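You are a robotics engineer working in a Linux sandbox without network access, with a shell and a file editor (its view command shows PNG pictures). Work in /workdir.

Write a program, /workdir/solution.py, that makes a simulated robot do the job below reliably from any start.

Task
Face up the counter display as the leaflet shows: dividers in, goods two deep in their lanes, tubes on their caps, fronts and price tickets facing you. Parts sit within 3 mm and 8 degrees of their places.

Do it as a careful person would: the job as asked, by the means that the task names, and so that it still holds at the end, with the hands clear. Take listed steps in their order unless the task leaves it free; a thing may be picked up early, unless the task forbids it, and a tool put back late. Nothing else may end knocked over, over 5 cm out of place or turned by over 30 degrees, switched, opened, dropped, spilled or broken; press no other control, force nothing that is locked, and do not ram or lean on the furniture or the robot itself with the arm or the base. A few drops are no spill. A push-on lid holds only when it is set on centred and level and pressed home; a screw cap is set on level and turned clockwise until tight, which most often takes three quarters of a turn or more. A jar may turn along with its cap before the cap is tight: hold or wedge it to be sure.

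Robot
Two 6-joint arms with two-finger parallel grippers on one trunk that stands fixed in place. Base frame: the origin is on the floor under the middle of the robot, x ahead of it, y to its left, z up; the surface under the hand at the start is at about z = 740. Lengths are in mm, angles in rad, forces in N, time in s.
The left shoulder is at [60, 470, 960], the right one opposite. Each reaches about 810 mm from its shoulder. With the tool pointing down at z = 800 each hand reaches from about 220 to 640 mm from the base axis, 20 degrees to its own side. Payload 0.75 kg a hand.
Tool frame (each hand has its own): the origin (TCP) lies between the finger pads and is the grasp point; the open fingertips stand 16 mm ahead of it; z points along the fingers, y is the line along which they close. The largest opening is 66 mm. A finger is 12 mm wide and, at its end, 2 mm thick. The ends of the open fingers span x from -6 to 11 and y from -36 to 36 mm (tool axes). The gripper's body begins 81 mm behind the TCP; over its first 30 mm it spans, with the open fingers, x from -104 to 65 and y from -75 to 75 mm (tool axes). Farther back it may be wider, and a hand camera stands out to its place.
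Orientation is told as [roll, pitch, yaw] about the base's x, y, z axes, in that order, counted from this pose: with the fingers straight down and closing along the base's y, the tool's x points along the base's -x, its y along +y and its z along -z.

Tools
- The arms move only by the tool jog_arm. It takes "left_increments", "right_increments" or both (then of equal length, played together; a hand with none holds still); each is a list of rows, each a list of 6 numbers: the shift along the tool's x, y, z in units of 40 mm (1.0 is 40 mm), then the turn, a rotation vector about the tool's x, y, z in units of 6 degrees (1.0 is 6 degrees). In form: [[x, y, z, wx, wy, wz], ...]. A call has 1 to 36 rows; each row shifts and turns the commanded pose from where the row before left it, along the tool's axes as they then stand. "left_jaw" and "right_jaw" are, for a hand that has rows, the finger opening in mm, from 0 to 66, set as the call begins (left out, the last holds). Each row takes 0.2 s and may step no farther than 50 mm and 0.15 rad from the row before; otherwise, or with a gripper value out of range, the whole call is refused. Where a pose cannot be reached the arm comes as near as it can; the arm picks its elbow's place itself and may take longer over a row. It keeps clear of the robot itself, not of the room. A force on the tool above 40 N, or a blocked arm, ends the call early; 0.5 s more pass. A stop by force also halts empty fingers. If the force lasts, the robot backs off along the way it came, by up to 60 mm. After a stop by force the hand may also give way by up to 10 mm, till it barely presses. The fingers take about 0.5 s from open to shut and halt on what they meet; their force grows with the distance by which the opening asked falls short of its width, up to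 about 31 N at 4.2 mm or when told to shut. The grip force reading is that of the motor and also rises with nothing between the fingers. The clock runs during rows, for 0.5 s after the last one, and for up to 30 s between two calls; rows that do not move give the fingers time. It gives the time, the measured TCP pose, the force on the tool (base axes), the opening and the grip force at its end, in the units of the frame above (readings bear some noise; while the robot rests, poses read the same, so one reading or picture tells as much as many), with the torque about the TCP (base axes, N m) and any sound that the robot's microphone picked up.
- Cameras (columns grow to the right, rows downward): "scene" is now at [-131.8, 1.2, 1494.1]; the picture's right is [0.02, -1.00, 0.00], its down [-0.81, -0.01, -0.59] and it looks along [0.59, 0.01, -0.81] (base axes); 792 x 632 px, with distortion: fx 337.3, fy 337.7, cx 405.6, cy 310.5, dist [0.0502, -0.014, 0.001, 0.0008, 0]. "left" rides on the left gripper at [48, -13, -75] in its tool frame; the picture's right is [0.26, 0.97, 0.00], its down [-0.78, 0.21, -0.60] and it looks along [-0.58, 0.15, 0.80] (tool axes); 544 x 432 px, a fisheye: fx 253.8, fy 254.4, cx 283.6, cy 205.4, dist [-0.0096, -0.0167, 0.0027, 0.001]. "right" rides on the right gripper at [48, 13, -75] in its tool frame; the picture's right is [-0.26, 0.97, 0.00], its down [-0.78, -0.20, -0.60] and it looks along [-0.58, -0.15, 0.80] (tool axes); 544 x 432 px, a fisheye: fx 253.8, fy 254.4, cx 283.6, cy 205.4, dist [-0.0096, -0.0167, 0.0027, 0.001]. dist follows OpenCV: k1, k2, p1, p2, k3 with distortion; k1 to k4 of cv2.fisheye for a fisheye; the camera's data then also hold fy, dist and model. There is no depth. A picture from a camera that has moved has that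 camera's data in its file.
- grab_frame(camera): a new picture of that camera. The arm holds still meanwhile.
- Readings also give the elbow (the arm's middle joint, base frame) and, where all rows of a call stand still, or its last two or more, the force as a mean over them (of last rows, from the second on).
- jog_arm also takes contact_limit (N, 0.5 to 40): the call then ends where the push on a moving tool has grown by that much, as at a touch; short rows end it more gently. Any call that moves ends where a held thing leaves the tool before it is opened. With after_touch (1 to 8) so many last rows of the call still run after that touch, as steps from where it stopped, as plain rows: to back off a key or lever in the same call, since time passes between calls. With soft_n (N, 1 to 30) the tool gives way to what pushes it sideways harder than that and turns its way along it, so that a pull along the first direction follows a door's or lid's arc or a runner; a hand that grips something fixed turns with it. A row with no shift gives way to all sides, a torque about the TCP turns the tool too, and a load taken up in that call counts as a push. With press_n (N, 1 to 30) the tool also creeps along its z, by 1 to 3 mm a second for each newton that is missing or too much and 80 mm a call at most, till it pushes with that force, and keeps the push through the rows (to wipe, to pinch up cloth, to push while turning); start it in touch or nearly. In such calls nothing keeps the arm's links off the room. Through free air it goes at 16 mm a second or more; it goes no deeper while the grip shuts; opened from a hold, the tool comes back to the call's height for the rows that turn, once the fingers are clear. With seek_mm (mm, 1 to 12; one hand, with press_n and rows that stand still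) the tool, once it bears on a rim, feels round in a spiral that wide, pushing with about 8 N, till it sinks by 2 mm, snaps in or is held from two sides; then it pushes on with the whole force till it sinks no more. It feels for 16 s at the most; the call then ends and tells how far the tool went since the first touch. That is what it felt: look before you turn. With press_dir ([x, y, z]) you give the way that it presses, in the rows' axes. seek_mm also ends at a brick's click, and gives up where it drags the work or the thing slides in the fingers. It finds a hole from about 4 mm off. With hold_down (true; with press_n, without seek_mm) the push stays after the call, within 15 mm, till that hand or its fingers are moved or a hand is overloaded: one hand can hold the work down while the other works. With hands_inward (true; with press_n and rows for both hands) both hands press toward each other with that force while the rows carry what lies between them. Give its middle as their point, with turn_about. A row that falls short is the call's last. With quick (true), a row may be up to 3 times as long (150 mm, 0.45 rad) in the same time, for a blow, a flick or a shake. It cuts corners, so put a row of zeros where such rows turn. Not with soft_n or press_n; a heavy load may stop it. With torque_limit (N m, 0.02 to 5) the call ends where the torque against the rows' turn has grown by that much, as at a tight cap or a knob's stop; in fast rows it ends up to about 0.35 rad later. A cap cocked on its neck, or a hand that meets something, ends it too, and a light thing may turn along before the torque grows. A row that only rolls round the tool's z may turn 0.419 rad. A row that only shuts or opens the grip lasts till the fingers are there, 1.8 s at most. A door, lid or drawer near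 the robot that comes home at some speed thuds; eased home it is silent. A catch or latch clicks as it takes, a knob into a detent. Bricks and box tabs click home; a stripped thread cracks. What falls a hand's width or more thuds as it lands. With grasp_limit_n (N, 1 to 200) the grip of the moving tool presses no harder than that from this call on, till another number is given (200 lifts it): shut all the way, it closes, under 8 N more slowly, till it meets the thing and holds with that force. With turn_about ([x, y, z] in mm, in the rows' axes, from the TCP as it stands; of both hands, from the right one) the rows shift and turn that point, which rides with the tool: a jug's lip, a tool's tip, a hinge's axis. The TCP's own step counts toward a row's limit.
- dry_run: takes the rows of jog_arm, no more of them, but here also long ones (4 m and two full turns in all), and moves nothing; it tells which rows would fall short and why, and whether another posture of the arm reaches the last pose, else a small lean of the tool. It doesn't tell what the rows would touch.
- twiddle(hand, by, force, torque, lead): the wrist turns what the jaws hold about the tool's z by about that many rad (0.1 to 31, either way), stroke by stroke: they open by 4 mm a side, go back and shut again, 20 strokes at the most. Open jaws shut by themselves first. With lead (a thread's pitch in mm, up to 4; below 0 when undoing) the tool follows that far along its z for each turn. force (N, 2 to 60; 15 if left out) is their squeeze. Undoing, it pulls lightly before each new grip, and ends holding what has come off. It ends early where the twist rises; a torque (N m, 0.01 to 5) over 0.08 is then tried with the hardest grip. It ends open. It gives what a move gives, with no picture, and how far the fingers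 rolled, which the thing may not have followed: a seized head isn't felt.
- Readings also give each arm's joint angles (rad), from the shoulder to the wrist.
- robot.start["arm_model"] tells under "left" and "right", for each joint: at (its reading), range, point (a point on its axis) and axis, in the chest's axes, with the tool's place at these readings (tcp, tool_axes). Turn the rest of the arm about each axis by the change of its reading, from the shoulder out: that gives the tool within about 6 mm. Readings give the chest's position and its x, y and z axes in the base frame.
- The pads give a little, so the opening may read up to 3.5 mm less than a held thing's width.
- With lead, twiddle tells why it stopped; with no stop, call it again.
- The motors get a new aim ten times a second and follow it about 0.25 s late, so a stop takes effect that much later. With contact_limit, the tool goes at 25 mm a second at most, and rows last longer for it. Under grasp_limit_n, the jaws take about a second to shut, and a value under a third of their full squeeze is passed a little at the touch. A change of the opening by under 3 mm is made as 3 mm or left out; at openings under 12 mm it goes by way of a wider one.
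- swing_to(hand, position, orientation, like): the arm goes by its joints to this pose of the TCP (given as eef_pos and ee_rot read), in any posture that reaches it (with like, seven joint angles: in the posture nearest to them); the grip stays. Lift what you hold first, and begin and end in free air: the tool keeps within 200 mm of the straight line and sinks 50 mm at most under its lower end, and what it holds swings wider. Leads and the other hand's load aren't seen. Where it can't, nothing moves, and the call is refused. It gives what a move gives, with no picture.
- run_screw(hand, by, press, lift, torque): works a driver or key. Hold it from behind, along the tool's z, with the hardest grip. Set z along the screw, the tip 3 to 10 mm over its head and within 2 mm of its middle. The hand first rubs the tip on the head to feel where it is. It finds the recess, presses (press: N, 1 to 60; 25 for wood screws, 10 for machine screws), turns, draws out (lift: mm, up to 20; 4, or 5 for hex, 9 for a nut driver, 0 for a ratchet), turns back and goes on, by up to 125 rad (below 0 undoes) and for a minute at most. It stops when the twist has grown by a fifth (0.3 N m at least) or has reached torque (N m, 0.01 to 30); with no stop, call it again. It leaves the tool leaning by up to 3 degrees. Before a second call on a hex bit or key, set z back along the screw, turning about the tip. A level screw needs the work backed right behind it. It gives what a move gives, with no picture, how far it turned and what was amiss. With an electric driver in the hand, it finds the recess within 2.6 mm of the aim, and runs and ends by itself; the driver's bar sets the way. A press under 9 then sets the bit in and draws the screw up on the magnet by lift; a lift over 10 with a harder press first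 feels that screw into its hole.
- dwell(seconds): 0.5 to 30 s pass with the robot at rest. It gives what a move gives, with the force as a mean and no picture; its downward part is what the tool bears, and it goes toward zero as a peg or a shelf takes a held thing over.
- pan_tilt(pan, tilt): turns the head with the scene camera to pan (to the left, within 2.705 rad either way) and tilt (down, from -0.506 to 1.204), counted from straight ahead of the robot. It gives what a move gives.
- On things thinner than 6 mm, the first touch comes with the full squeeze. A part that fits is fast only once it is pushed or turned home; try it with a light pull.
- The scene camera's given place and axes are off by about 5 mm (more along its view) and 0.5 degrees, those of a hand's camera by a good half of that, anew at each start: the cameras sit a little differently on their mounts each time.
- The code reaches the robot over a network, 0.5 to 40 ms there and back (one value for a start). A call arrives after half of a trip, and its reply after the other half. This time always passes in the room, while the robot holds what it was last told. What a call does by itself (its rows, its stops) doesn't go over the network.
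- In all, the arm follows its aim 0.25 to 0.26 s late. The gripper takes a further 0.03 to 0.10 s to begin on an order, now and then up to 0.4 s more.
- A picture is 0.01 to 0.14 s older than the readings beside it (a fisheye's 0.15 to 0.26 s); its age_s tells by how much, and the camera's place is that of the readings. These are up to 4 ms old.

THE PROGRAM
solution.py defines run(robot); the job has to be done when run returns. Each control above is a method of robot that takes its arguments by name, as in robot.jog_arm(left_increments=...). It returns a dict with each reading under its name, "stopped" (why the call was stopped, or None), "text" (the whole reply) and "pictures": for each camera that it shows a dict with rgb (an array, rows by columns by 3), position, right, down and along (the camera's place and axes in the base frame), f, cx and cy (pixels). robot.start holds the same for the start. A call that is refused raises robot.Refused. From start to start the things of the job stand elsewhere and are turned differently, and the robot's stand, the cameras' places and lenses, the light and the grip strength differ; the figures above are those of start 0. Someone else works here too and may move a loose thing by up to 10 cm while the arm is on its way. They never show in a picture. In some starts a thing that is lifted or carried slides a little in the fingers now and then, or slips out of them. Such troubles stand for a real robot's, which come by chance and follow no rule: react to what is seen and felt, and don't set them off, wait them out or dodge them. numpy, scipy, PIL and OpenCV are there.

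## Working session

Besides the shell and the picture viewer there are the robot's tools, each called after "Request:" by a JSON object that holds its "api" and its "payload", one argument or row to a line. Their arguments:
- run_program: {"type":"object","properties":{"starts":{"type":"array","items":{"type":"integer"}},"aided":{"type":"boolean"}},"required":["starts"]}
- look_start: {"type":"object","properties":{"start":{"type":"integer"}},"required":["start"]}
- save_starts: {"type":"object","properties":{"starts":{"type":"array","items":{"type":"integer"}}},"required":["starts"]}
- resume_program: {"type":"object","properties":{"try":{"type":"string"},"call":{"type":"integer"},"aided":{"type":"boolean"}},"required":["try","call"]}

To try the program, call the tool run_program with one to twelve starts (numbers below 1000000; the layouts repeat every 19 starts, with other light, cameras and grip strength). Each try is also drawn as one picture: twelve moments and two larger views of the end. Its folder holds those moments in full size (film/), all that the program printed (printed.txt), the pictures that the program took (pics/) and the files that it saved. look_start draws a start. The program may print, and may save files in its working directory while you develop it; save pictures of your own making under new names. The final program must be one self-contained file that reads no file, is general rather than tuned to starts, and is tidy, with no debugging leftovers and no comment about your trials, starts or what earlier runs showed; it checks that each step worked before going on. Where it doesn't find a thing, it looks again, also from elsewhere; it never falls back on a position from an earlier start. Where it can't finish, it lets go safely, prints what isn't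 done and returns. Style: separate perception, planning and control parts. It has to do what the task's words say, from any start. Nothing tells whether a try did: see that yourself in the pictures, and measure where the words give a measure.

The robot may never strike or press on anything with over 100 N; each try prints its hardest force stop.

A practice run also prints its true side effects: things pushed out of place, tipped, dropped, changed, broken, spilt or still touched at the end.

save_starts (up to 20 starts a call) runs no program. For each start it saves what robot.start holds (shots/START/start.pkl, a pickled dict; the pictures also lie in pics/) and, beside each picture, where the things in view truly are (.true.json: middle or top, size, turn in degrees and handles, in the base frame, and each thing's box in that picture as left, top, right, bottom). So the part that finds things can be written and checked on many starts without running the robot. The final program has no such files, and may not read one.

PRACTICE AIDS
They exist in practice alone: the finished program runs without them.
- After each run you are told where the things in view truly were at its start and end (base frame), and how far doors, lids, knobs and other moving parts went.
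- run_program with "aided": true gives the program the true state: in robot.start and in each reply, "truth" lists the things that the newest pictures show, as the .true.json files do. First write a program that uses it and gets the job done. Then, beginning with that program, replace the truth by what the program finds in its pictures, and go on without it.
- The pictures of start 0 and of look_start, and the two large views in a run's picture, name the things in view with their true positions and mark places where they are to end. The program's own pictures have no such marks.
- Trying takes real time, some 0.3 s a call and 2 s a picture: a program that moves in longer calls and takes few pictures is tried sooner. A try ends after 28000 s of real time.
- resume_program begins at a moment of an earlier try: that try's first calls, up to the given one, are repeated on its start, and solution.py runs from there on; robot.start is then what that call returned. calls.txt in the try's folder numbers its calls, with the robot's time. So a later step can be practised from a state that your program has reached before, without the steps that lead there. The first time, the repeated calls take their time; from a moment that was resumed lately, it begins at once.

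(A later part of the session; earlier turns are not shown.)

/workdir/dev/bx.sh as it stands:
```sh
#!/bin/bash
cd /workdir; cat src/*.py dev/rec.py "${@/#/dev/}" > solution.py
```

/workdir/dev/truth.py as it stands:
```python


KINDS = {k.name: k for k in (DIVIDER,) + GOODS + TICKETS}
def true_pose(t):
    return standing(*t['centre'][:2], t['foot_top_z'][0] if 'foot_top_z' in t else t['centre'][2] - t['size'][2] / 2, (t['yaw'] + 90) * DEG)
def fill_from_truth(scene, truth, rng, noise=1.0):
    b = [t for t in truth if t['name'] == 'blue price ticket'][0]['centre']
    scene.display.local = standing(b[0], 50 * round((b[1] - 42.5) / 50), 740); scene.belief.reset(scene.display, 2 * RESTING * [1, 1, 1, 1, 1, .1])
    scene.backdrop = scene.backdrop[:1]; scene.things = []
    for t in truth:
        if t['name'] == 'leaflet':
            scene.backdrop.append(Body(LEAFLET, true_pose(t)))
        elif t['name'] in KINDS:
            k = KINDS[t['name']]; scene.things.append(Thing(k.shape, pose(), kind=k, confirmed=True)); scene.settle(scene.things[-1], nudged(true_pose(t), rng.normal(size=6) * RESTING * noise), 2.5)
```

```bash
cd /workdir && cat src/i_carry.py src/j_job.py && dev/bx.sh spy.py && python -c "import solution" && rm -f spy.txt
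```

```text
# ======================================================================
# Control: picking and placing
# ======================================================================

APPROACH, HOVER, FIRM = 12.0, 3.5, 3.0
MOST_SLIDE = 11.0
EMPTY_GAP = 1.0
PUSH_GAP, PUSH_HEIGHT = 16.0, 43.0


class Carry:
    """One hop, carried out. Whatever happens, it ends with the hand empty and drawn back.

    visit is the end of the hop that is being worked on, goal is where the thing is to be let go, and
    slack is the arm's strain in free air just above there.
    """

    def __init__(self, rig, hop):
        self.rig, self.scene, self.hop = rig, rig.scene, hop
        self.arm, self.thing = rig.arms[hop.source.arm.hand], hop.thing
        self.visit, self.goal, self.slack = hop.source, None, 0.0
        self.missing = [thing.missing for thing in self.scene.things]

    @property
    def holds(self):
        return self.thing.carrier is not None and self.arm.gap > EMPTY_GAP

    @property
    def foot(self):
        return self.thing.local[:3, 3]

    def run(self):
        place = self.thing.place
        try:
            self.pick()
            hop = self.rig.planner.onward(self.hop, self.arm.q)
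            if hop is None:
                self.visit = self.hop.target
                raise Trouble(f"there is nowhere to put the {self.thing.kind.name}")
            self.put(hop.target, hop.place)
        except Trouble:
            self.rig.planner.shunned.append(self.visit)
            self.back_out(place)
            raise

    def back_out(self, place):
        """Put the thing back where it was taken or, failing that, down where it is. If it has slipped out, note where."""
        arm, thing, source = self.arm, self.thing, self.hop.source
        if self.holds:
            with suppress(Trouble):
                return self.put(replace(source, pose=source.pose @ standing(0, 0, 0, source.twist)), place)
        with suppress(Trouble):
            self.slack = arm.strain()
            while self.holds and self.pressure() < FIRM and thing.pose[2, 3] > self.scene.table.pose[2, 3] - 10:
                arm.slide(shifted(arm.pose, -12 * UP))
        if thing.carrier is not None:
            near = [visit.pose for visit in (source, self.visit) if np.linalg.norm(visit.pose[:2, 3] - thing.pose[:2, 3]) < 30]
            ground = near[0][2, 3] if near else self.scene.table.pose[2, 3]
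            self.scene.leave(thing, arm.sense, standing(*thing.pose[:2, 3], ground, yaw_of(thing.pose)), None)
            thing.confirmed = False
        if EMPTY_GAP < arm.gap < self.hop.grasp.gap - 3:
            with suppress(Trouble):
                arm.set_jaw(self.hop.grasp.gap)
        self.rig.withdraw(arm)

    def look(self, suspicious=False):
        return self.rig.look(self.arm.sense, suspects=[self.thing] * suspicious).get(self.thing)

    def confirm(self):
        """Look whether the thing still stands where the hop begins, and nothing has come into the way or gone astray."""
        self.look(True)
        moved = difference(self.thing.pose, self.visit.pose)
        if self.thing.missing or np.linalg.norm(moved[:3]) > 8 or np.linalg.norm(moved[3:]) > 0.17:
            raise Trouble(f"the {self.thing.kind.name} has moved")
        if any(thing.missing and not missing for thing, missing in zip(self.scene.things, self.missing)):
            raise Trouble("something has been moved")
        line = self.arm.model.line(self.arm.q, self.grasp_pose())
        if line is None or self.rig.mover(self.arm, but=[self.thing]).clearance(line).min() < 1:
            raise Trouble(f"something is in the way to the {self.thing.kind.name}")

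    def grasp_pose(self, back=0.0):
        return self.thing.pose @ standing(0, 0, 0, self.hop.source.twist) @ self.hop.grasp.pose @ pose(None, (0, 0, -back))

    def pick(self):
        arm, thing, grasp, source = self.arm, self.thing, self.hop.grasp, self.hop.source
        gap = WIDE_OPEN if source.twist else grasp.gap
        if arm.gap > gap + 2:
            arm.set_jaw(gap)
        self.rig.go(arm, source.postures[OUTSIDE])
        if arm.gap < gap - 2:
            arm.set_jaw(gap)
        self.rig.look(self.rig.head)
        self.confirm()
        arm.slide(self.grasp_pose(36))
        self.confirm()
        arm.trim(self.grasp_pose(36), TCP, 2.0, tries=3)
        arm.slide(self.grasp_pose())
        arm.trim(self.grasp_pose(), TCP, 1.3, tries=3)
        arm.set_jaw(0)
        if arm.gap < EMPTY_GAP or abs(arm.gap - grasp.width) > 5:
            thing.place, thing.confirmed, thing.looks = None, False, 0
            arm.set_jaw(gap)
            raise Trouble(f"the fingers did not close on the {thing.kind.name}")
        self.scene.take(thing, arm.sense, grasp, source.twist)
        arm.slide(*stations(arm.pose, source.lift)[[ABOVE, GATE]])
        if not thing.kind.round:
            self.look(True)

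    def holding_pose(self, up=0.0):
        """The tool's pose at which the thing, as it sits in the fingers, is so high over its goal."""
        return shifted(self.goal.pose, up * UP) @ inverse(self.thing.local)

    def height(self):
        return self.thing.pose[2, 3] - self.goal.pose[2, 3]

    def pressure(self):
        """By how many mm the arm's aim lies below what the thing rests on."""
        return self.arm.strain() - self.slack

    def touch_down(self):
        """Lower the thing with the shoulder until it rests on something."""
        for _ in range(5):
            if self.pressure() > FIRM:
                return
            self.arm.lower(max(self.height(), 1) + FIRM + 1, self.foot)
        raise Trouble(f"the {self.thing.kind.name} meets no ground")

    def hover(self, up):
        """Hold the thing just over a height above its goal, so that the shoulder alone can lower it there."""
        arm = self.arm
        for _ in range(4):
            if self.pressure() > FIRM:
                arm.lower(self.height() - up - HOVER - self.pressure(), self.foot)
            arm.trim(self.holding_pose(up), self.foot, 0.7, HOVER)
            self.look()
            if np.linalg.norm(arm.miss(self.holding_pose(up), self.foot, HOVER)[0]) < 1:
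                break

    def set_down(self, exactly):
        """Stand the thing on its goal. The first touch tells how far it has slid in the fingers."""
        arm, thing = self.arm, self.thing
        arm.slide(self.holding_pose(HOVER), step=4)
        self.touch_down()
        if not exactly:
            return
        if self.height() > MOST_SLIDE:
            raise Trouble(f"the {thing.kind.name} comes to rest too high")
        thing.local = inverse(arm.pose) @ shifted(thing.pose, -self.height() * UP)
        for _ in range(3):
            self.hover(0)
            self.touch_down()
            if np.linalg.norm(thing.pose[:2, 3] - self.goal.pose[:2, 3]) < 1.2:
                break

    def insert(self, depth):
        """Lower the thing so deep into a groove or slot."""
        arm, thing = self.arm, self.thing
        for _ in range(4):
            self.hover(depth)
            arm.lower(self.height() - depth + 3, self.foot)
            arm.slide(self.goal.pose @ pose(None, -2.5 * UP) @ inverse(thing.local), step=2.5)
            self.look()
            if self.height() < min(2, depth / 3):
                return
            if self.pressure() < FIRM:
                arm.slide(self.holding_pose(depth + HOVER), step=2.5)
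        raise Trouble(f"the {thing.kind.name} does not go in")

    def put(self, visit, place):
        arm, thing = self.arm, self.thing
        self.visit, self.goal = visit, Body(thing.shape, visit.pose)
        self.goal.hand_over(self.scene.display)
        depth = sunk_depth(self.goal.local[:3, 3])
        self.rig.go(arm, visit.postures[GATE])
        self.look(True)
        try:
            arm.slide(self.holding_pose(visit.lift), self.holding_pose(depth + APPROACH))
            self.slack = arm.strain()
            self.look(True)
            if depth:
                self.insert(depth)
            else:
                self.set_down(place is not None)
        except Trouble:
            if self.holds:
                arm.slide(*stations(self.holding_pose(), visit.lift)[[ABOVE, GATE]])
            raise
        if depth:
            rest = thing.pose if thing.kind in TICKETS else self.goal.pose
        else:
            rest = standing(*thing.pose[:2, 3], self.goal.pose[2, 3], yaw_of(thing.pose))
        self.scene.leave(thing, arm.sense, rest, place)
        if place and thing.kind in TICKETS:
            arm.set_jaw(PUSH_GAP)
            self.straighten()
        else:
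            arm.set_jaw(self.hop.grasp.gap)
        for _ in range(2):
            arm.slide(arm.pose @ pose(None, (0, 0, -STANDOFF / 2)))
            self.look(True)

    def straighten(self):
        """Push a leaning ticket upright with the near fingertip, so that it drops into its slot."""
        arm, thing = self.arm, self.thing
        leans = np.arange(15, 36, 3) * DEG
        for beyond in (0.0, 1.5, 3.0):
            seat = self.scene.where(thing.place)
            tools = (seat @ pose(turn_y(-leans), (beyond - 3, 0, PUSH_HEIGHT))
                     @ pose(None, (PUSH_GAP / 2, 0, -TICKET_PINCH_Z)) @ self.hop.grasp.pose)
            tool = self.rig.mover(arm, but=[thing]).roomiest(arm.q, tools)
            if tool is None:
                raise Trouble(f"the {thing.kind.name} cannot be pushed upright")
            arm.slide(tool, step=3)
            self.scene.settle(thing, seat, 2)
            support = self.look(True)
            if (support is None or support > WELL_SEEN) and self.scene.sits_well(thing):
                break


# ======================================================================
# The job
# ======================================================================

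STEPS = sorted({place.step for place in PLACES})
MOST_HOPS = 70
TOLERANCES = (1.6, 1.8, 2.1, 2.4, 2.7)


class Job:
    """The leaflet's steps, one after another. astray lists the things that have to be set into their places anew."""

    def __init__(self, robot):
        self.rig = Rig(robot)
        self.scene, self.planner = self.rig.scene, self.rig.planner
        self.astray, self.attempts, self.hops = [], [], 0

    def empty_places(self, step):
        return [place for place in PLACES if place.step <= step and all(thing.place is not place for thing in self.scene.things)]

    def open_jobs(self, step):
        """Pairs of a thing and a place, for the earliest step with empty places."""
        empty = self.empty_places(step)
        return [(thing, place) for place in empty if place.step == empty[0].step
                for thing in self.scene.things if thing.kind is place.kind and thing.place is None and not thing.missing]

    def next_hop(self, step):
        while self.astray:
            thing = self.astray[0]
            hop = thing.place and self.planner.next_hop([(thing, thing.place)])
            if not hop or hop.thing is thing:
                self.astray.pop(0)
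            if hop:
                return hop
        jobs = self.open_jobs(step)
        return self.planner.next_hop(jobs) if jobs else None

    def judge(self, thing, tolerance):
        """Mark a placed thing that sits badly, unless it has been set there many times."""
        if (thing.place and thing not in self.astray and self.attempts.count(thing.place) <= len(TOLERANCES)
                and not self.scene.sits_well(thing, tolerance)):
            self.astray.append(thing)

    def fill(self, step):
        """Carry things until the places of a step are filled, or no way is found."""
        while self.hops < MOST_HOPS:
            self.rig.find_all()
            hop = self.next_hop(step)
            if hop is None:
                break
            self.hops += 1
            try:
                Carry(self.rig, hop).run()
            except Trouble as trouble:
                print(f"Trying anew, for {trouble}.")
            if hop.thing.place:
                self.judge(hop.thing, TOLERANCES[min(self.attempts.count(hop.thing.place), len(TOLERANCES) - 1)])
                self.attempts.append(hop.thing.place)

    def check(self, step):
        """Look at the display from two sides; tells whether all that belongs there by now sits well."""
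        placed = [thing for thing in self.scene.things if thing.place]
        middle = transform(self.scene.display.pose, (140, 0, 60))
        looks = [self.rig.inspect(middle, 300, azimuth) for azimuth in (-0.7, 0.7)]
        for thing in placed:
            if max((seen[thing] for seen in looks if thing in seen), default=1) < BARELY_SEEN and thing.place.step == step:
                thing.place, thing.confirmed, thing.looks = None, False, 0
            self.judge(thing, TOLERANCES[-1])
        return not self.astray and not self.empty_places(step)

    def work(self):
        self.rig.survey()
        for step in STEPS:
            for _ in range(3):
                self.fill(step)
                if self.check(step):
                    break
                for thing in self.scene.things:
                    thing.looks = 0
            if self.empty_places(step):
                return

    def report(self):
        faults = [f"{place.name} has no {place.kind.name}" for place in self.empty_places(STEPS[-1])]
        faults += [f"the {thing.kind.name} in {thing.place.name} is out of line"
                   for thing in self.scene.things if thing.place and not self.scene.sits_well(thing)]
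        print("Not done: " + "; ".join(faults) + "." if faults else "The display is faced up.")


def run(robot):
    job = Job(robot)
    for part in (job.work, job.rig.park):
        try:
            part()
        except Trouble as trouble:
            print(f"Giving up, for {trouble}.")
    job.report()
```

Request:
{"api": "run_program", "payload": {
  "starts": [0,2,3,4,5],
  "aided": true
}}

```text
start 0: the program ran to its end; ended at 1715 s after 859 calls; force stops 0; side effects: none; picture: runs/018_start0/film.png
truly, at the start (base frame, mm): lane divider middle [340.0, 142.0, 767.0], turned -6.0 degrees; lane divider middle [328.0, -76.0, 767.0], turned 135.0 degrees; lane divider middle [402.0, -354.0, 767.0], turned -23.0 degrees; orange tube middle [466.0, 238.0, 835.0], turned 28.0 degrees; orange tube middle [606.0, -459.0, 835.0], turned -111.0 degrees; orange price ticket middle [408.0, -178.0, 770.0], turned -90.0 degrees; navy tube middle [506.0, -303.0, 840.0], turned -92.0 degrees; navy tube middle [384.0, 434.0, 840.0], turned -134.0 degrees; blue price ticket middle [408.0, -8.0, 770.0], turned -90.0 degrees; white tube middle [346.0, 316.0, 825.0], turned -166.0 degrees; white tube middle [499.0, -456.0, 825.0], turned 97.0 degrees; white price ticket middle [408.0, 77.0, 770.0], turned -90.0 degrees; green serum box middle [591.0, -327.0, 807.0], turned -168.0 degrees; green serum box middle [612.0, 288.0, 807.0], turned 22.0 degrees; green price ticket middle [408.0, -93.0, 770.0], turned -90.0 degrees
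truly, at the end (base frame, mm): lane divider middle [576.0, 29.0, 787.0], turned -90.0 degrees; lane divider middle [576.0, -130.0, 787.0], turned -90.0 degrees; lane divider middle [576.0, -50.0, 787.0], turned -90.0 degrees; orange tube middle [601.0, 70.0, 865.0], turned -91.0 degrees; orange tube middle [545.0, 69.0, 865.0], turned -91.0 degrees; orange price ticket middle [408.0, -178.0, 770.0], turned -90.0 degrees; navy tube middle [601.0, -10.0, 870.0], turned -90.0 degrees; navy tube middle [401.0, 515.0, 759.0], turned -165.0 degrees; blue price ticket middle [408.0, -8.0, 770.0], turned -90.0 degrees; white tube middle [544.0, -89.0, 855.0], turned -86.0 degrees; white tube middle [602.0, -90.0, 855.0], turned -91.0 degrees; white price ticket middle [408.0, 77.0, 770.0], turned -90.0 degrees; green serum box middle [600.0, -171.0, 837.0], turned -90.0 degrees; green serum box middle [545.0, -170.0, 837.0], turned -90.0 degrees; green price ticket middle [408.0, -93.0, 770.0], turned -90.0 degrees
STOPPED 684 jog_arm stopped in row 6 (left hand): the held thing left the tool; the commanded pose is now the measured one
Trying anew, for the left arm was stopped: stopped in row 6 (left hand): the held thing left the tool; the commanded pose is now the measured one.
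Not done: front of lane 2 has no navy tube; slot 1 has no orange price ticket; slot 2 has no blue price ticket; slot 3 has no white price ticket; slot
END calls 859 hops 23 t 1715 real 1884 cpu 275

start 2: the program ran to its end; ended at 1755 s after 890 calls; force stops 0; side effects: none; picture: runs/018_start2/film.png
truly, at the start (base frame, mm): lane divider middle [436.0, 228.0, 767.0], turned -149.0 degrees; lane divider middle [401.0, -83.0, 767.0], turned -160.0 degrees; lane divider middle [307.0, -414.0, 767.0], turned 69.0 degrees; orange tube middle [488.0, 102.0, 835.0], turned -68.0 degrees; orange tube middle [423.0, -591.0, 835.0], turned 34.0 degrees; orange price ticket middle [358.0, -277.0, 770.0], turned -90.0 degrees; navy tube middle [586.0, -344.0, 840.0], turned -131.0 degrees; navy tube middle [311.0, 129.0, 840.0], turned -23.0 degrees; blue price ticket middle [358.0, -107.0, 770.0], turned -90.0 degrees; white tube middle [413.0, 346.0, 825.0], turned 69.0 degrees; white tube middle [551.0, -432.0, 825.0], turned -8.0 degrees; white price ticket middle [358.0, -22.0, 770.0], turned -90.0 degrees; green serum box middle [465.0, -403.0, 807.0], turned -104.0 degrees; green serum box middle [671.0, 195.0, 807.0], turned -48.0 degrees; green price ticket middle [358.0, -192.0, 770.0], turned -90.0 degrees
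truly, at the end (base frame, mm): lane divider middle [526.0, -69.0, 787.0], turned 90.0 degrees; lane divider middle [526.0, -150.0, 787.0], turned 90.0 degrees; lane divider middle [525.0, -230.0, 787.0], turned 90.0 degrees; orange tube middle [551.0, -32.0, 865.0], turned -90.0 degrees; orange tube middle [494.0, -28.0, 865.0], turned -89.0 degrees; orange price ticket middle [440.0, -29.0, 784.0], turned -90.0 degrees; navy tube middle [550.0, -109.0, 870.0], turned -90.0 degrees; navy tube middle [494.0, -110.0, 870.0], turned -90.0 degrees; blue price ticket middle [402.0, -121.0, 742.0], turned -90.0 degrees; white tube middle [551.0, -191.0, 855.0], turned -90.0 degrees; white tube middle [493.0, -190.0, 855.0], turned -90.0 degrees; white price ticket middle [440.0, -190.0, 784.0], turned -90.0 degrees; green serum box middle [553.0, -270.0, 837.0], turned -90.0 degrees; green serum box middle [496.0, -270.0, 837.0], turned -90.0 degrees; green price ticket middle [443.0, -269.0, 790.0], turned -90.0 degrees
Trying anew, for the white price ticket has moved.
Trying anew, for the green price ticket does not go in.
Not done: slot 2 has no blue price ticket; slot 4 has no green price ticket.
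END calls 890 hops 26 t 1755 real 2069 cpu 355

start 3: the program ran to its end; ended at 1807 s after 881 calls; force stops 0; side effects: none; picture: runs/018_start3/film.png
truly, at the start (base frame, mm): lane divider middle [300.0, 331.0, 767.0], turned 133.0 degrees; lane divider middle [398.0, 132.0, 767.0], turned 0.0 degrees; lane divider middle [327.0, -159.0, 767.0], turned 15.0 degrees; orange tube middle [289.0, 432.0, 835.0], turned -45.0 degrees; orange tube middle [661.0, -116.0, 835.0], turned 108.0 degrees; orange price ticket middle [358.0, -27.0, 770.0], turned -90.0 degrees; navy tube middle [546.0, -304.0, 840.0], turned 123.0 degrees; navy tube middle [402.0, 321.0, 840.0], turned -87.0 degrees; blue price ticket middle [358.0, 143.0, 770.0], turned -90.0 degrees; white tube middle [637.0, 301.0, 825.0], turned 97.0 degrees; white tube middle [366.0, -420.0, 825.0], turned -25.0 degrees; white price ticket middle [358.0, 228.0, 770.0], turned -90.0 degrees; green serum box middle [426.0, -256.0, 807.0], turned -117.0 degrees; green serum box middle [451.0, 503.0, 807.0], turned -103.0 degrees; green price ticket middle [358.0, 58.0, 770.0], turned -90.0 degrees
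truly, at the end (base frame, mm): lane divider middle [525.0, 181.0, 787.0], turned 90.0 degrees; lane divider middle [525.0, 101.0, 787.0], turned -90.0 degrees; lane divider middle [525.0, 20.0, 787.0], turned 90.0 degrees; orange tube middle [551.0, 220.0, 865.0], turned -91.0 degrees; orange tube middle [494.0, 222.0, 865.0], turned -90.0 degrees; orange price ticket middle [440.0, 220.0, 784.0], turned -90.0 degrees; navy tube middle [493.0, 139.0, 870.0], turned -90.0 degrees; navy tube middle [551.0, 140.0, 870.0], turned -91.0 degrees; blue price ticket middle [402.0, 149.0, 742.0], turned -88.0 degrees; white tube middle [494.0, 62.0, 855.0], turned -86.0 degrees; white tube middle [552.0, 61.0, 855.0], turned -90.0 degrees; white price ticket middle [440.0, 61.0, 790.0], turned -89.0 degrees; green serum box middle [551.0, -19.0, 837.0], turned -90.0 degrees; green serum box middle [494.0, -20.0, 837.0], turned -90.0 degrees; green price ticket middle [440.0, -20.0, 790.0], turned -90.0 degrees
Trying anew, for the lane divider does not go in.
Trying anew, for the right arm finds no free way.
Trying anew, for the blue price ticket does not go in.
Trying anew, for the blue price ticket has moved.
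Trying anew, for the blue price ticket has moved.
Trying anew, for the blue price ticket has moved.
Trying anew, for the green price ticket has moved.
Trying anew, for the green price ticket has moved.
Trying anew, for something is in the way to the green price ticket.
Not done: slot 2 has no blue price ticket; the white price ticket in slot 3 is out of line; the green price ticket in slot 4 is out of line.
END calls 881 hops 29 t 1807 real 2151 cpu 380

start 4: the program ran to its end; ended at 2320 s after 1152 calls; force stops 0; side effects: none; picture: runs/018_start4/film.png
truly, at the start (base frame, mm): lane divider middle [276.0, 94.0, 767.0], turned 12.0 degrees; lane divider middle [403.0, 158.0, 767.0], turned -19.0 degrees; lane divider middle [306.0, -191.0, 767.0], turned -63.0 degrees; orange tube middle [405.0, 484.0, 835.0], turned -67.0 degrees; orange tube middle [473.0, -146.0, 835.0], turned 2.0 degrees; orange price ticket middle [358.0, -28.0, 770.0], turned -90.0 degrees; navy tube middle [593.0, -164.0, 840.0], turned -84.0 degrees; navy tube middle [402.0, 346.0, 840.0], turned 76.0 degrees; blue price ticket middle [358.0, 142.0, 770.0], turned -90.0 degrees; white tube middle [549.0, 372.0, 825.0], turned -27.0 degrees; white tube middle [625.0, 0.0, 825.0], turned 143.0 degrees; white price ticket middle [358.0, 227.0, 770.0], turned -90.0 degrees; green serum box middle [378.0, -295.0, 807.0], turned -90.0 degrees; green serum box middle [390.0, 609.0, 807.0], turned 43.0 degrees; green price ticket middle [358.0, 57.0, 770.0], turned -90.0 degrees
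truly, at the end (base frame, mm): lane divider middle [526.0, 180.0, 787.0], turned -90.0 degrees; lane divider middle [526.0, 99.0, 787.0], turned 90.0 degrees; lane divider middle [526.0, 20.0, 787.0], turned 90.0 degrees; orange tube middle [552.0, 220.0, 865.0], turned -90.0 degrees; orange tube middle [494.0, 221.0, 865.0], turned -90.0 degrees; orange price ticket middle [440.0, 219.0, 790.0], turned -91.0 degrees; navy tube middle [495.0, 140.0, 870.0], turned -90.0 degrees; navy tube middle [550.0, 140.0, 870.0], turned -90.0 degrees; blue price ticket middle [454.0, 145.0, 788.0], turned -86.0 degrees; white tube middle [493.0, 59.0, 855.0], turned -89.0 degrees; white tube middle [550.0, 59.0, 855.0], turned -90.0 degrees; white price ticket middle [440.0, 61.0, 784.0], turned -90.0 degrees; green serum box middle [552.0, -21.0, 837.0], turned -90.0 degrees; green serum box middle [494.0, -20.0, 837.0], turned 90.0 degrees; green price ticket middle [442.0, -20.0, 790.0], turned -89.0 degrees
Trying anew, for the lane divider does not go in.
Trying anew, for the navy tube comes to rest too high.
STOPPED 743 jog_arm stopped in row 6 (left hand): the held thing left the tool; the commanded pose is now the measured one
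Trying anew, for the left arm was stopped: stopped in row 6 (left hand): the held thing left the tool; the commanded pose is now the measured one.
Not done: slot 1 has no orange price ticket; slot 2 has no blue price ticket; the white price ticket in slot 3 is out of line.
END calls 1152 hops 29 t 2320 real 2857 cpu 478

start 5: the program ran to its end; ended at 1968 s after 1006 calls; force stops 0; side effects: none; picture: runs/018_start5/film.png
truly, at the start (base frame, mm): lane divider middle [351.0, 35.0, 767.0], turned -171.0 degrees; lane divider middle [344.0, -185.0, 767.0], turned -136.0 degrees; lane divider middle [368.0, -503.0, 767.0], turned 27.0 degrees; orange tube middle [413.0, 144.0, 835.0], turned 36.0 degrees; orange tube middle [687.0, -306.0, 835.0], turned -177.0 degrees; orange price ticket middle [408.0, -278.0, 770.0], turned -90.0 degrees; navy tube middle [643.0, -427.0, 840.0], turned 64.0 degrees; navy tube middle [491.0, 245.0, 840.0], turned 29.0 degrees; blue price ticket middle [408.0, -108.0, 770.0], turned -90.0 degrees; white tube middle [633.0, 128.0, 825.0], turned 42.0 degrees; white tube middle [524.0, -562.0, 825.0], turned 122.0 degrees; white price ticket middle [408.0, -23.0, 770.0], turned -90.0 degrees; green serum box middle [473.0, -438.0, 807.0], turned 119.0 degrees; green serum box middle [506.0, 337.0, 807.0], turned -129.0 degrees; green price ticket middle [408.0, -193.0, 770.0], turned -90.0 degrees
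truly, at the end (base frame, mm): lane divider middle [576.0, -229.0, 787.0], turned 90.0 degrees; lane divider middle [576.0, -150.0, 787.0], turned -90.0 degrees; lane divider middle [576.0, -69.0, 787.0], turned 90.0 degrees; orange tube middle [600.0, -30.0, 865.0], turned -91.0 degrees; orange tube middle [543.0, -28.0, 865.0], turned -90.0 degrees; orange price ticket middle [492.0, -30.0, 784.0], turned -90.0 degrees; navy tube middle [601.0, -108.0, 870.0], turned -90.0 degrees; navy tube middle [545.0, -110.0, 870.0], turned -89.0 degrees; blue price ticket middle [448.0, -77.0, 742.0], turned -90.0 degrees; white tube middle [543.0, -190.0, 855.0], turned -90.0 degrees; white tube middle [601.0, -189.0, 855.0], turned -91.0 degrees; white price ticket middle [492.0, -190.0, 784.0], turned -90.0 degrees; green serum box middle [600.0, -270.0, 837.0], turned -90.0 degrees; green serum box middle [544.0, -270.0, 837.0], turned -90.0 degrees; green price ticket middle [490.0, -270.0, 784.0], turned -90.0 degrees
Trying anew, for the lane divider does not go in.
Not done: slot 2 has no blue price ticket; the orange price ticket in slot 1 is out of line; the white price ticket in slot 3 is out of line.
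END calls 1006 hops 29 t 1968 real 2326 cpu 393
```

```bash
cd /workdir && for s in 2; do echo == $s; grep -n "HOP\|PLACED\|TROUBLE\|CHECK\|DIVERT" runs/018_start$s/spy.txt | cut -c1-170; done; cat dev/lib.py
```

```text
== 2
9:HOP #24 t=64 lane divider       [ 309. -418.] -> groove 3         ( 168  -80  180) r h 47 tilt  0 az   0 lift 30 tw 0 lean 0 cost 2.9
22:  PLACED believed -0.0 -0.0 -0.0 -0/0 true -1.0 0.0 -0.5 0/0
23:HOP #63 t=126 lane divider       [403. -87.] -> groove 2         ( 168    0    0) r h 47 tilt  0 az 180 lift 30 tw 0 lean 0 cost 2.8
35:  PLACED believed -0.0 0.3 0.0 0/0 true 0.0 0.0 -0.5 0/0
36:HOP #90 t=172 lane divider       [439. 224.] -> spot             ( -66  152   87) l h 47 tilt 20 az   0 lift 30 tw 0 lean 0 cost 9.0
47:HOP #115 t=223 lane divider       [293.  -2.] -> groove 1         ( 168   80    0) r h 47 tilt 20 az 180 lift 30 tw 0 lean 0 cost 1.7
59:  PLACED believed -0.0 -0.0 -0.0 0/0 true 0.0 1.0 -0.5 0/0
62:  CHECK step 1 True
66:HOP #151 t=286 green serum box    [ 467. -407.] -> back of lane 4   ( 194 -120    0) r h116 tilt 25 az   0 lift 30 tw 0 lean 0 cost 5.6
79:  PLACED believed 1.6 -0.2 -0.0 -0/0 true 1.3 0.0 -0.5 0/0
81:HOP #181 t=345 navy tube          [ 589. -349.] -> back of lane 2   ( 194   40    0) r h194 tilt 50 az  90 lift 30 tw 0 lean 0 cost 5.7
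95:  PLACED believed -0.5 0.6 -0.0 -1/0 true -0.3 1.0 0.0 0/0
96:HOP #216 t=419 orange tube        [492.  98.] -> back of lane 1   ( 194  120    0) l h 92 tilt 68 az 105 lift 30 tw 0 lean 0 cost 4.7
108:  PLACED believed 0.4 6.9 0.2 1/0 true 1.7 0.0 0.0 0/0
109:HOP #245 t=483 orange tube        [554. -27.] -> back of lane 1   ( 194  120    0) l h 92 tilt 68 az 105 lift 56 tw 0 lean 0 cost 2.5
121:  PLACED believed 1.3 -0.1 -0.0 0/0 true 3.7 -8.0 0.0 0/0
122:HOP #270 t=528 white tube         [415. 343.] -> spot             ( -69  212  -71) l h171 tilt  0 az  90 lift 30 tw 0 lean 0 cost 9.2
132:HOP #294 t=583 white tube         [290.  62.] -> back of lane 3   ( 194  -40    0) r h171 tilt 25 az  90 lift 30 tw 0 lean 0 cost 3.7
148:  PLACED believed 1.6 -1.3 0.0 1/0 true 1.7 -1.0 0.0 1/0
149:HOP #334 t=661 white tube         [ 555. -195.] -> back of lane 3   ( 194  -40    0) r h171 tilt 25 az  90 lift 30 tw 0 lean 0 cost 2.4
163:  PLACED believed 0.7 -1.2 -0.0 0/0 true 0.7 -1.0 0.0 0/0
166:  CHECK step 2 True
171:HOP #368 t=731 navy tube          [314. 126.] -> front of lane 2  ( 137   40    0) r h 92 tilt 62 az  15 lift 30 tw 0 lean 0 cost 6.0
187:  PLACED believed -0.4 0.3 -0.0 -1/0 true 0.6 0.0 0.0 0/0
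188:HOP #408 t=803 green serum box    [674. 191.] -> spot             ( 101  273   84) l h116 tilt 62 az  90 lift 30 tw 0 lean 0 cost 11.1
199:HOP #432 t=864 green serum box    [463. 118.] -> front of lane 4  ( 137 -120    0) r h116 tilt 50 az   0 lift 30 tw 0 lean 0 cost 5.8
212:  PLACED believed 0.6 0.1 -0.0 -0/0 true 1.2 0.0 -0.5 0/0
213:HOP #465 t=935 white tube         [ 553. -435.] -> spot             ( 186 -304  -13) r h171 tilt  0 az  90 lift 30 tw 0 lean 0 cost 9.5
223:HOP #487 t=981 white tube         [ 545. -457.] -> front of lane 3  ( 137  -40    0) r h171 tilt 25 az  90 lift 30 tw 0 lean 0 cost 3.8
237:  PLACED believed 0.2 -1.8 0.1 -1/0 true -0.4 -1.0 0.0 -1/0
238:HOP #520 t=1040 white tube         [ 497. -195.] -> front of lane 3  ( 137  -40    0) r h171 tilt 25 az  90 lift 30 tw 0 lean 0 cost 1.5
250:  PLACED believed -0.2 0.1 0.0 0/0 true -0.4 0.0 0.0 0/0
251:HOP #545 t=1085 orange tube        [ 424. -595.] -> spot             ( 100 -322   98) r h191 tilt  0 az  90 lift 30 tw 0 lean 0 cost 9.7
261:HOP #565 t=1121 orange tube        [ 459. -477.] -> front of lane 1  ( 137  120    0) r h 92 tilt 68 az 165 lift 30 tw 0 lean 0 cost 5.3
275:  PLACED believed 0.4 1.3 -0.0 1/0 true 0.6 2.0 0.0 1/0
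278:  CHECK step 3 False
283:HOP #601 t=1194 orange tube        [555. -40.] -> back of lane 1   ( 194  120    0) l h184 tilt 86 az  90 lift 56 tw 0 lean 0 cost 4.5
295:  PLACED believed 0.5 -0.7 0.0 -1/0 true 0.7 -2.0 0.0 0/0
298:  CHECK step 3 True
303:HOP #637 t=1277 blue price ticket  [ 360. -111.] -> slot 2           (  82   40    0) r h 56 tilt  0 az  90 lift 30 tw 0 lean 18 cost 26.6
319:  PLACED believed 1.3 -0.4 2.6 -0/2 true -37.5 -11.0 -42.0 0/90
320:HOP #687 t=1376 white price ticket [359. -26.] -> slot 3           (  82  -40    0) r h 56 tilt  0 az  90 lift 30 tw 0 lean 18 cost 19.1
323:  TROUBLE #692 the white price ticket has moved
325:HOP #692 t=1391 white price ticket [368. -25.] -> slot 3           (  82  -40    0) r h 56 tilt  0 az  90 lift 30 tw 0 lean 18 cost 19.2
338:  PLACED believed -0.4 1.0 0.1 -0/1 true 0.5 0.0 0.0 0/0
339:HOP #723 t=1454 green price ticket [ 361. -196.] -> slot 4           (  82 -120    0) r h 53 tilt 36 az  90 lift 30 tw 0 lean 12 cost 12.6
361:  TROUBLE #790 the green price ticket does not go in
363:HOP #790 t=1554 orange price ticket [ 360. -281.] -> slot 1           (  81  120    0) r h 56 tilt  0 az  90 lift 30 tw 0 lean 18 cost 12.7
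377:  PLACED believed 0.9 0.6 -1.1 0/0 true 0.5 1.0 0.0 0/0
378:HOP #819 t=1604 green price ticket [ 362. -196.] -> slot 4           (  81 -120   -0) r h 53 tilt 36 az  90 lift 30 tw 0 lean 12 cost 6.6
397:  PLACED believed 8.1 6.4 -8.5 -0/10 true 3.5 1.0 6.0 0/12
400:  CHECK step 4 False
420:  CHECK step 4 False
436:  CHECK step 4 False
import glob, pickle, json, time, os
for _f in sorted(glob.glob('/workdir/src/*.py')): exec(compile(open(_f).read(), _f, 'exec'))
np.set_printoptions(precision=2, suppress=True, linewidth=170)
def load(run):
    return pickle.load(open(glob.glob(f'/workdir/runs/{run:03d}_*')[0]+'/log.pkl','rb')) if isinstance(run,int) else pickle.load(open(run+'/log.pkl','rb'))
def tile(ims,name,n=3):
    ims=list(ims)
    while len(ims)%n: ims.append(np.zeros_like(ims[0]))
    cv2.imwrite('/workdir/v/'+name,np.vstack([np.hstack(ims[i:i+n]) for i in range(0,len(ims),n)]))
def overlay(view,sets,scale=2):
    im=cv2.resize(np.clip(view.rgb[:,:,::-1]*view.gain[::-1],0,255).astype(np.uint8),None,fx=scale,fy=scale,interpolation=cv2.INTER_CUBIC)
    for e in sets:
        px=view.pixels(transform(e.body.pose,e.points))
        for i,p in enumerate(px):
            c=(0,255,255)
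            if e.found is not None:
                r=abs((p-e.found[i])@e.normals[i]); c=(0,220,0) if r<1.2*e.noise[i] and e.weight[i]>.3 else (0,0,255) if e.weight[i]>.3 else (255,0,255)
            cv2.circle(im,tuple(np.rint(((p+.5)*scale-.5)*8).astype(int)),8,c,-1,cv2.LINE_AA,3)
    return im
def show(view,tracked,bodies,scale=2,reach=2):
    sets=[expected_edges(view,b,bodies) for b in tracked]
    for e in sets: match_edges(view,e,reach*e.noise)
    return overlay(view,sets,scale)
def read_pose(r,h): return pose(Rotation.from_euler('xyz',r[h+'_ee_rot']).as_matrix()@TOOL_DOWN,r[h+'_eef_pos'])
def upright(view,at,fov=60,size=(260,400),im=None):
    eye=view.pose[:3,3]; z=unit(np.array(at)-eye); x=unit(np.cross(z,UP)); y=np.cross(z,x); f=size[1]/2/np.tan(fov*DEG/2)
    u,v=np.meshgrid(np.arange(size[0])-size[0]/2,np.arange(size[1])-size[1]/2)
    px=view.pixels(eye+u[...,None]*x+v[...,None]*y+f*z)
    return np.clip(view.sample(px)[:,:,::-1],0,255).astype(np.uint8).copy()
fm=lambda v,k=1:' '.join('%6.1f'%(x*k) for x in v)
exec(open('/workdir/dev/truth.py').read())
def replay(L,call):
    n=[n for n in L['notes'] if n['kind']=='pic' and n['call']==call][0]
    v=View(L['log'][call-1]['reply']['pictures'][n['hand']]); v.pose=n['camera']; v.gain=n['gain']
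    B=[Body(DISPLAY,n['display'])]+[Body(KINDS[k].shape,p) for k,p,m in n['things'] if not m]
    al=B+[Body(TABLE,n['display'])]+([Body(hand_shape(round(n['gap'])),n['tool'])] if n['hand']!='scene' else [])
    return v,B,al
def pics(run,calls,n=3,scale=1,name='a.png',dots=True):
    L=load(run); ims=[]
    for c in calls:
        v,B,al=replay(L,c); im=show(v,B if dots else [],al,scale); im=cv2.resize(im,(int(544*scale),int(432*scale))); cv2.putText(im,str(c),(4,22),0,.7,(0,255,255),2); ims.append(im)
    tile(ims,name,n)
def calls(run,a,b):
    L=load(run)
    for i in range(a,b+1):
        e=L['log'][i-1]; r=e.get('reply',{}); h=e['kw'].get('hand') or e['kw'].get('camera') or [k for k in e['kw'] if 'incr' in k][0].split('_')[0]
        if e['name']=='grab_frame': print(i,'pic'); continue
        if not r: print(i,e); continue
        print(i,e['name'][:5],h[0],len(e['kw'].get(h+'_increments',[])),e['kw'].get(h+'_jaw',''),'pos',fm(r[h+'_eef_pos']),'rot',fm(r[h+'_ee_rot'],57.3),'F',fm(r[h+'_force']),'gap',r[h+'_finger_gap'],r[h+'_grasp_force'],r['stopped'] or '',r.get('sound',''))
def truth_at(L,call):
    tr=[]
    for e in L['log'][:call][::-1]:
        if 'reply' in e and e['name']=='grab_frame': return e['reply']['truth']
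def single(L,call,name,near,spread=3,fix=None):
    v,B,al=replay(L,call); D=B[0]; b=min([b for b in B if b.shape is KINDS[name].shape],key=lambda b:np.linalg.norm((inverse(D.pose)@b.pose)[:2,3]-near[:2]))
    c0=v.pose; b0=D.pose@standing(*near); hand=al[-1]; m=inverse(c0)@hand.pose
    if fix: fix(B)
    def place(x): v.pose=nudged(c0,x[:6]); hand.local=v.pose@m; b.local=nudged(b0,x[6:])
    f=align([(v,[D,b],al)],place,np.diag(np.r_[1.5,1.5,1.5,.005,.005,.005,RESTING*spread]**2),0,(2,1,.4,0,0))
    return f,v,b,D,al
def plot(series,size=(320,260),title=''):
    im=np.full((size[1],size[0],3),255,np.uint8); P=np.vstack([np.c_[x,y] for x,y in series]); lo,hi=P.min(0),P.max(0); sp=np.maximum(hi-lo,1e-6); lo=lo-.08*sp; sp=sp*1.16
    to=lambda p:np.rint(np.c_[(p[:,0]-lo[0])/sp[0]*size[0],size[1]-(p[:,1]-lo[1])/sp[1]*size[1]]).astype(np.int32)
    for k in (0,1):
        st=10**np.floor(np.log10(sp[k]/3)); st*=[1,2,5][int(np.searchsorted([2,5],sp[k]/3/st))]
        for v in np.arange(np.ceil(lo[k]/st),(lo[k]+sp[k])/st)*st:
            p=np.array([lo,lo+sp]); p[:,k]=v; a,b=to(p); cv2.line(im,tuple(a),tuple(b),(220,220,220)); cv2.putText(im,'%g'%round(v,4),(int(a[0])+1,int(a[1])-2),0,.35,(90,90,90))
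    for (x,y),c in zip(series,[(200,0,0),(0,0,220),(0,150,0),(0,140,220),(160,0,160),(0,0,0)]*5):
        p=to(np.c_[x,y]); cv2.polylines(im,[p],False,c,1,cv2.LINE_AA)
        for q in p: cv2.circle(im,tuple(q),2,c,-1)
    cv2.putText(im,title,(60,14),0,.5,(0,0,0)); cv2.rectangle(im,(0,0),size,(0,0,0)); return im
def frames(s):
    L=load(glob.glob('/workdir/runs/01[45]_start%d'%s)[0]); return L,[(e['kw']['camera'],e['reply']) for e in L['log'] if e['name']=='grab_frame']
def events(run,thr=3):
    """truth changes of things that are far from both hands"""
    L=load('/workdir/runs/'+run); prev={}; tcp={h:np.array(L['start'][h+'_eef_pos']) for h in SIDES}; gap={h:66 for h in SIDES}; jaw=dict(gap); last=[]
    known=[dict(t) for t in L['start']['truth']]
    for i,e in enumerate(L['log'],1):
        r=e.get('reply',{})
        for h in SIDES:
            if h+'_eef_pos' in r: tcp[h]=np.array(r[h+'_eef_pos'])
            jaw[h]=e['kw'].get(h+'_jaw',jaw[h])
        if r.get('sound'): print(i,'SOUND',r['sound'])
        todo=[]; free=list(known)
        for t in r.get('truth',[]):
            m=[k for k in free if k['name']==t['name'] and np.linalg.norm(np.subtract(k['centre'],t['centre']))<thr and abs(k['tilt']-t['tilt'])<4 and abs(wrap(k['yaw']-t['yaw'],360))<5]
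            if m: free=[k for k in free if k is not m[0]]
            else: todo.append(t)
        for t in todo:
            m=[k for k in free if k['name']==t['name']]
            if not m: known.append(dict(t)); continue
            k=min(m,key=lambda k:np.linalg.norm(np.subtract(k['centre'],t['centre']))-1e3*k.get('held',0))
            held=any(jaw[h]==0 and np.linalg.norm(tcp[h]-t['centre'])<115 for h in SIDES)
            if not held and not k.get('held'): print(i,e['name'][:4],t['name'],k['centre'],k['yaw'],k['tilt'],'->',t['centre'],t['yaw'],t['tilt'],'| tcp',*[np.round(tcp[h]) for h in SIDES])
            k.update(t); k['held']=held
    return L
```

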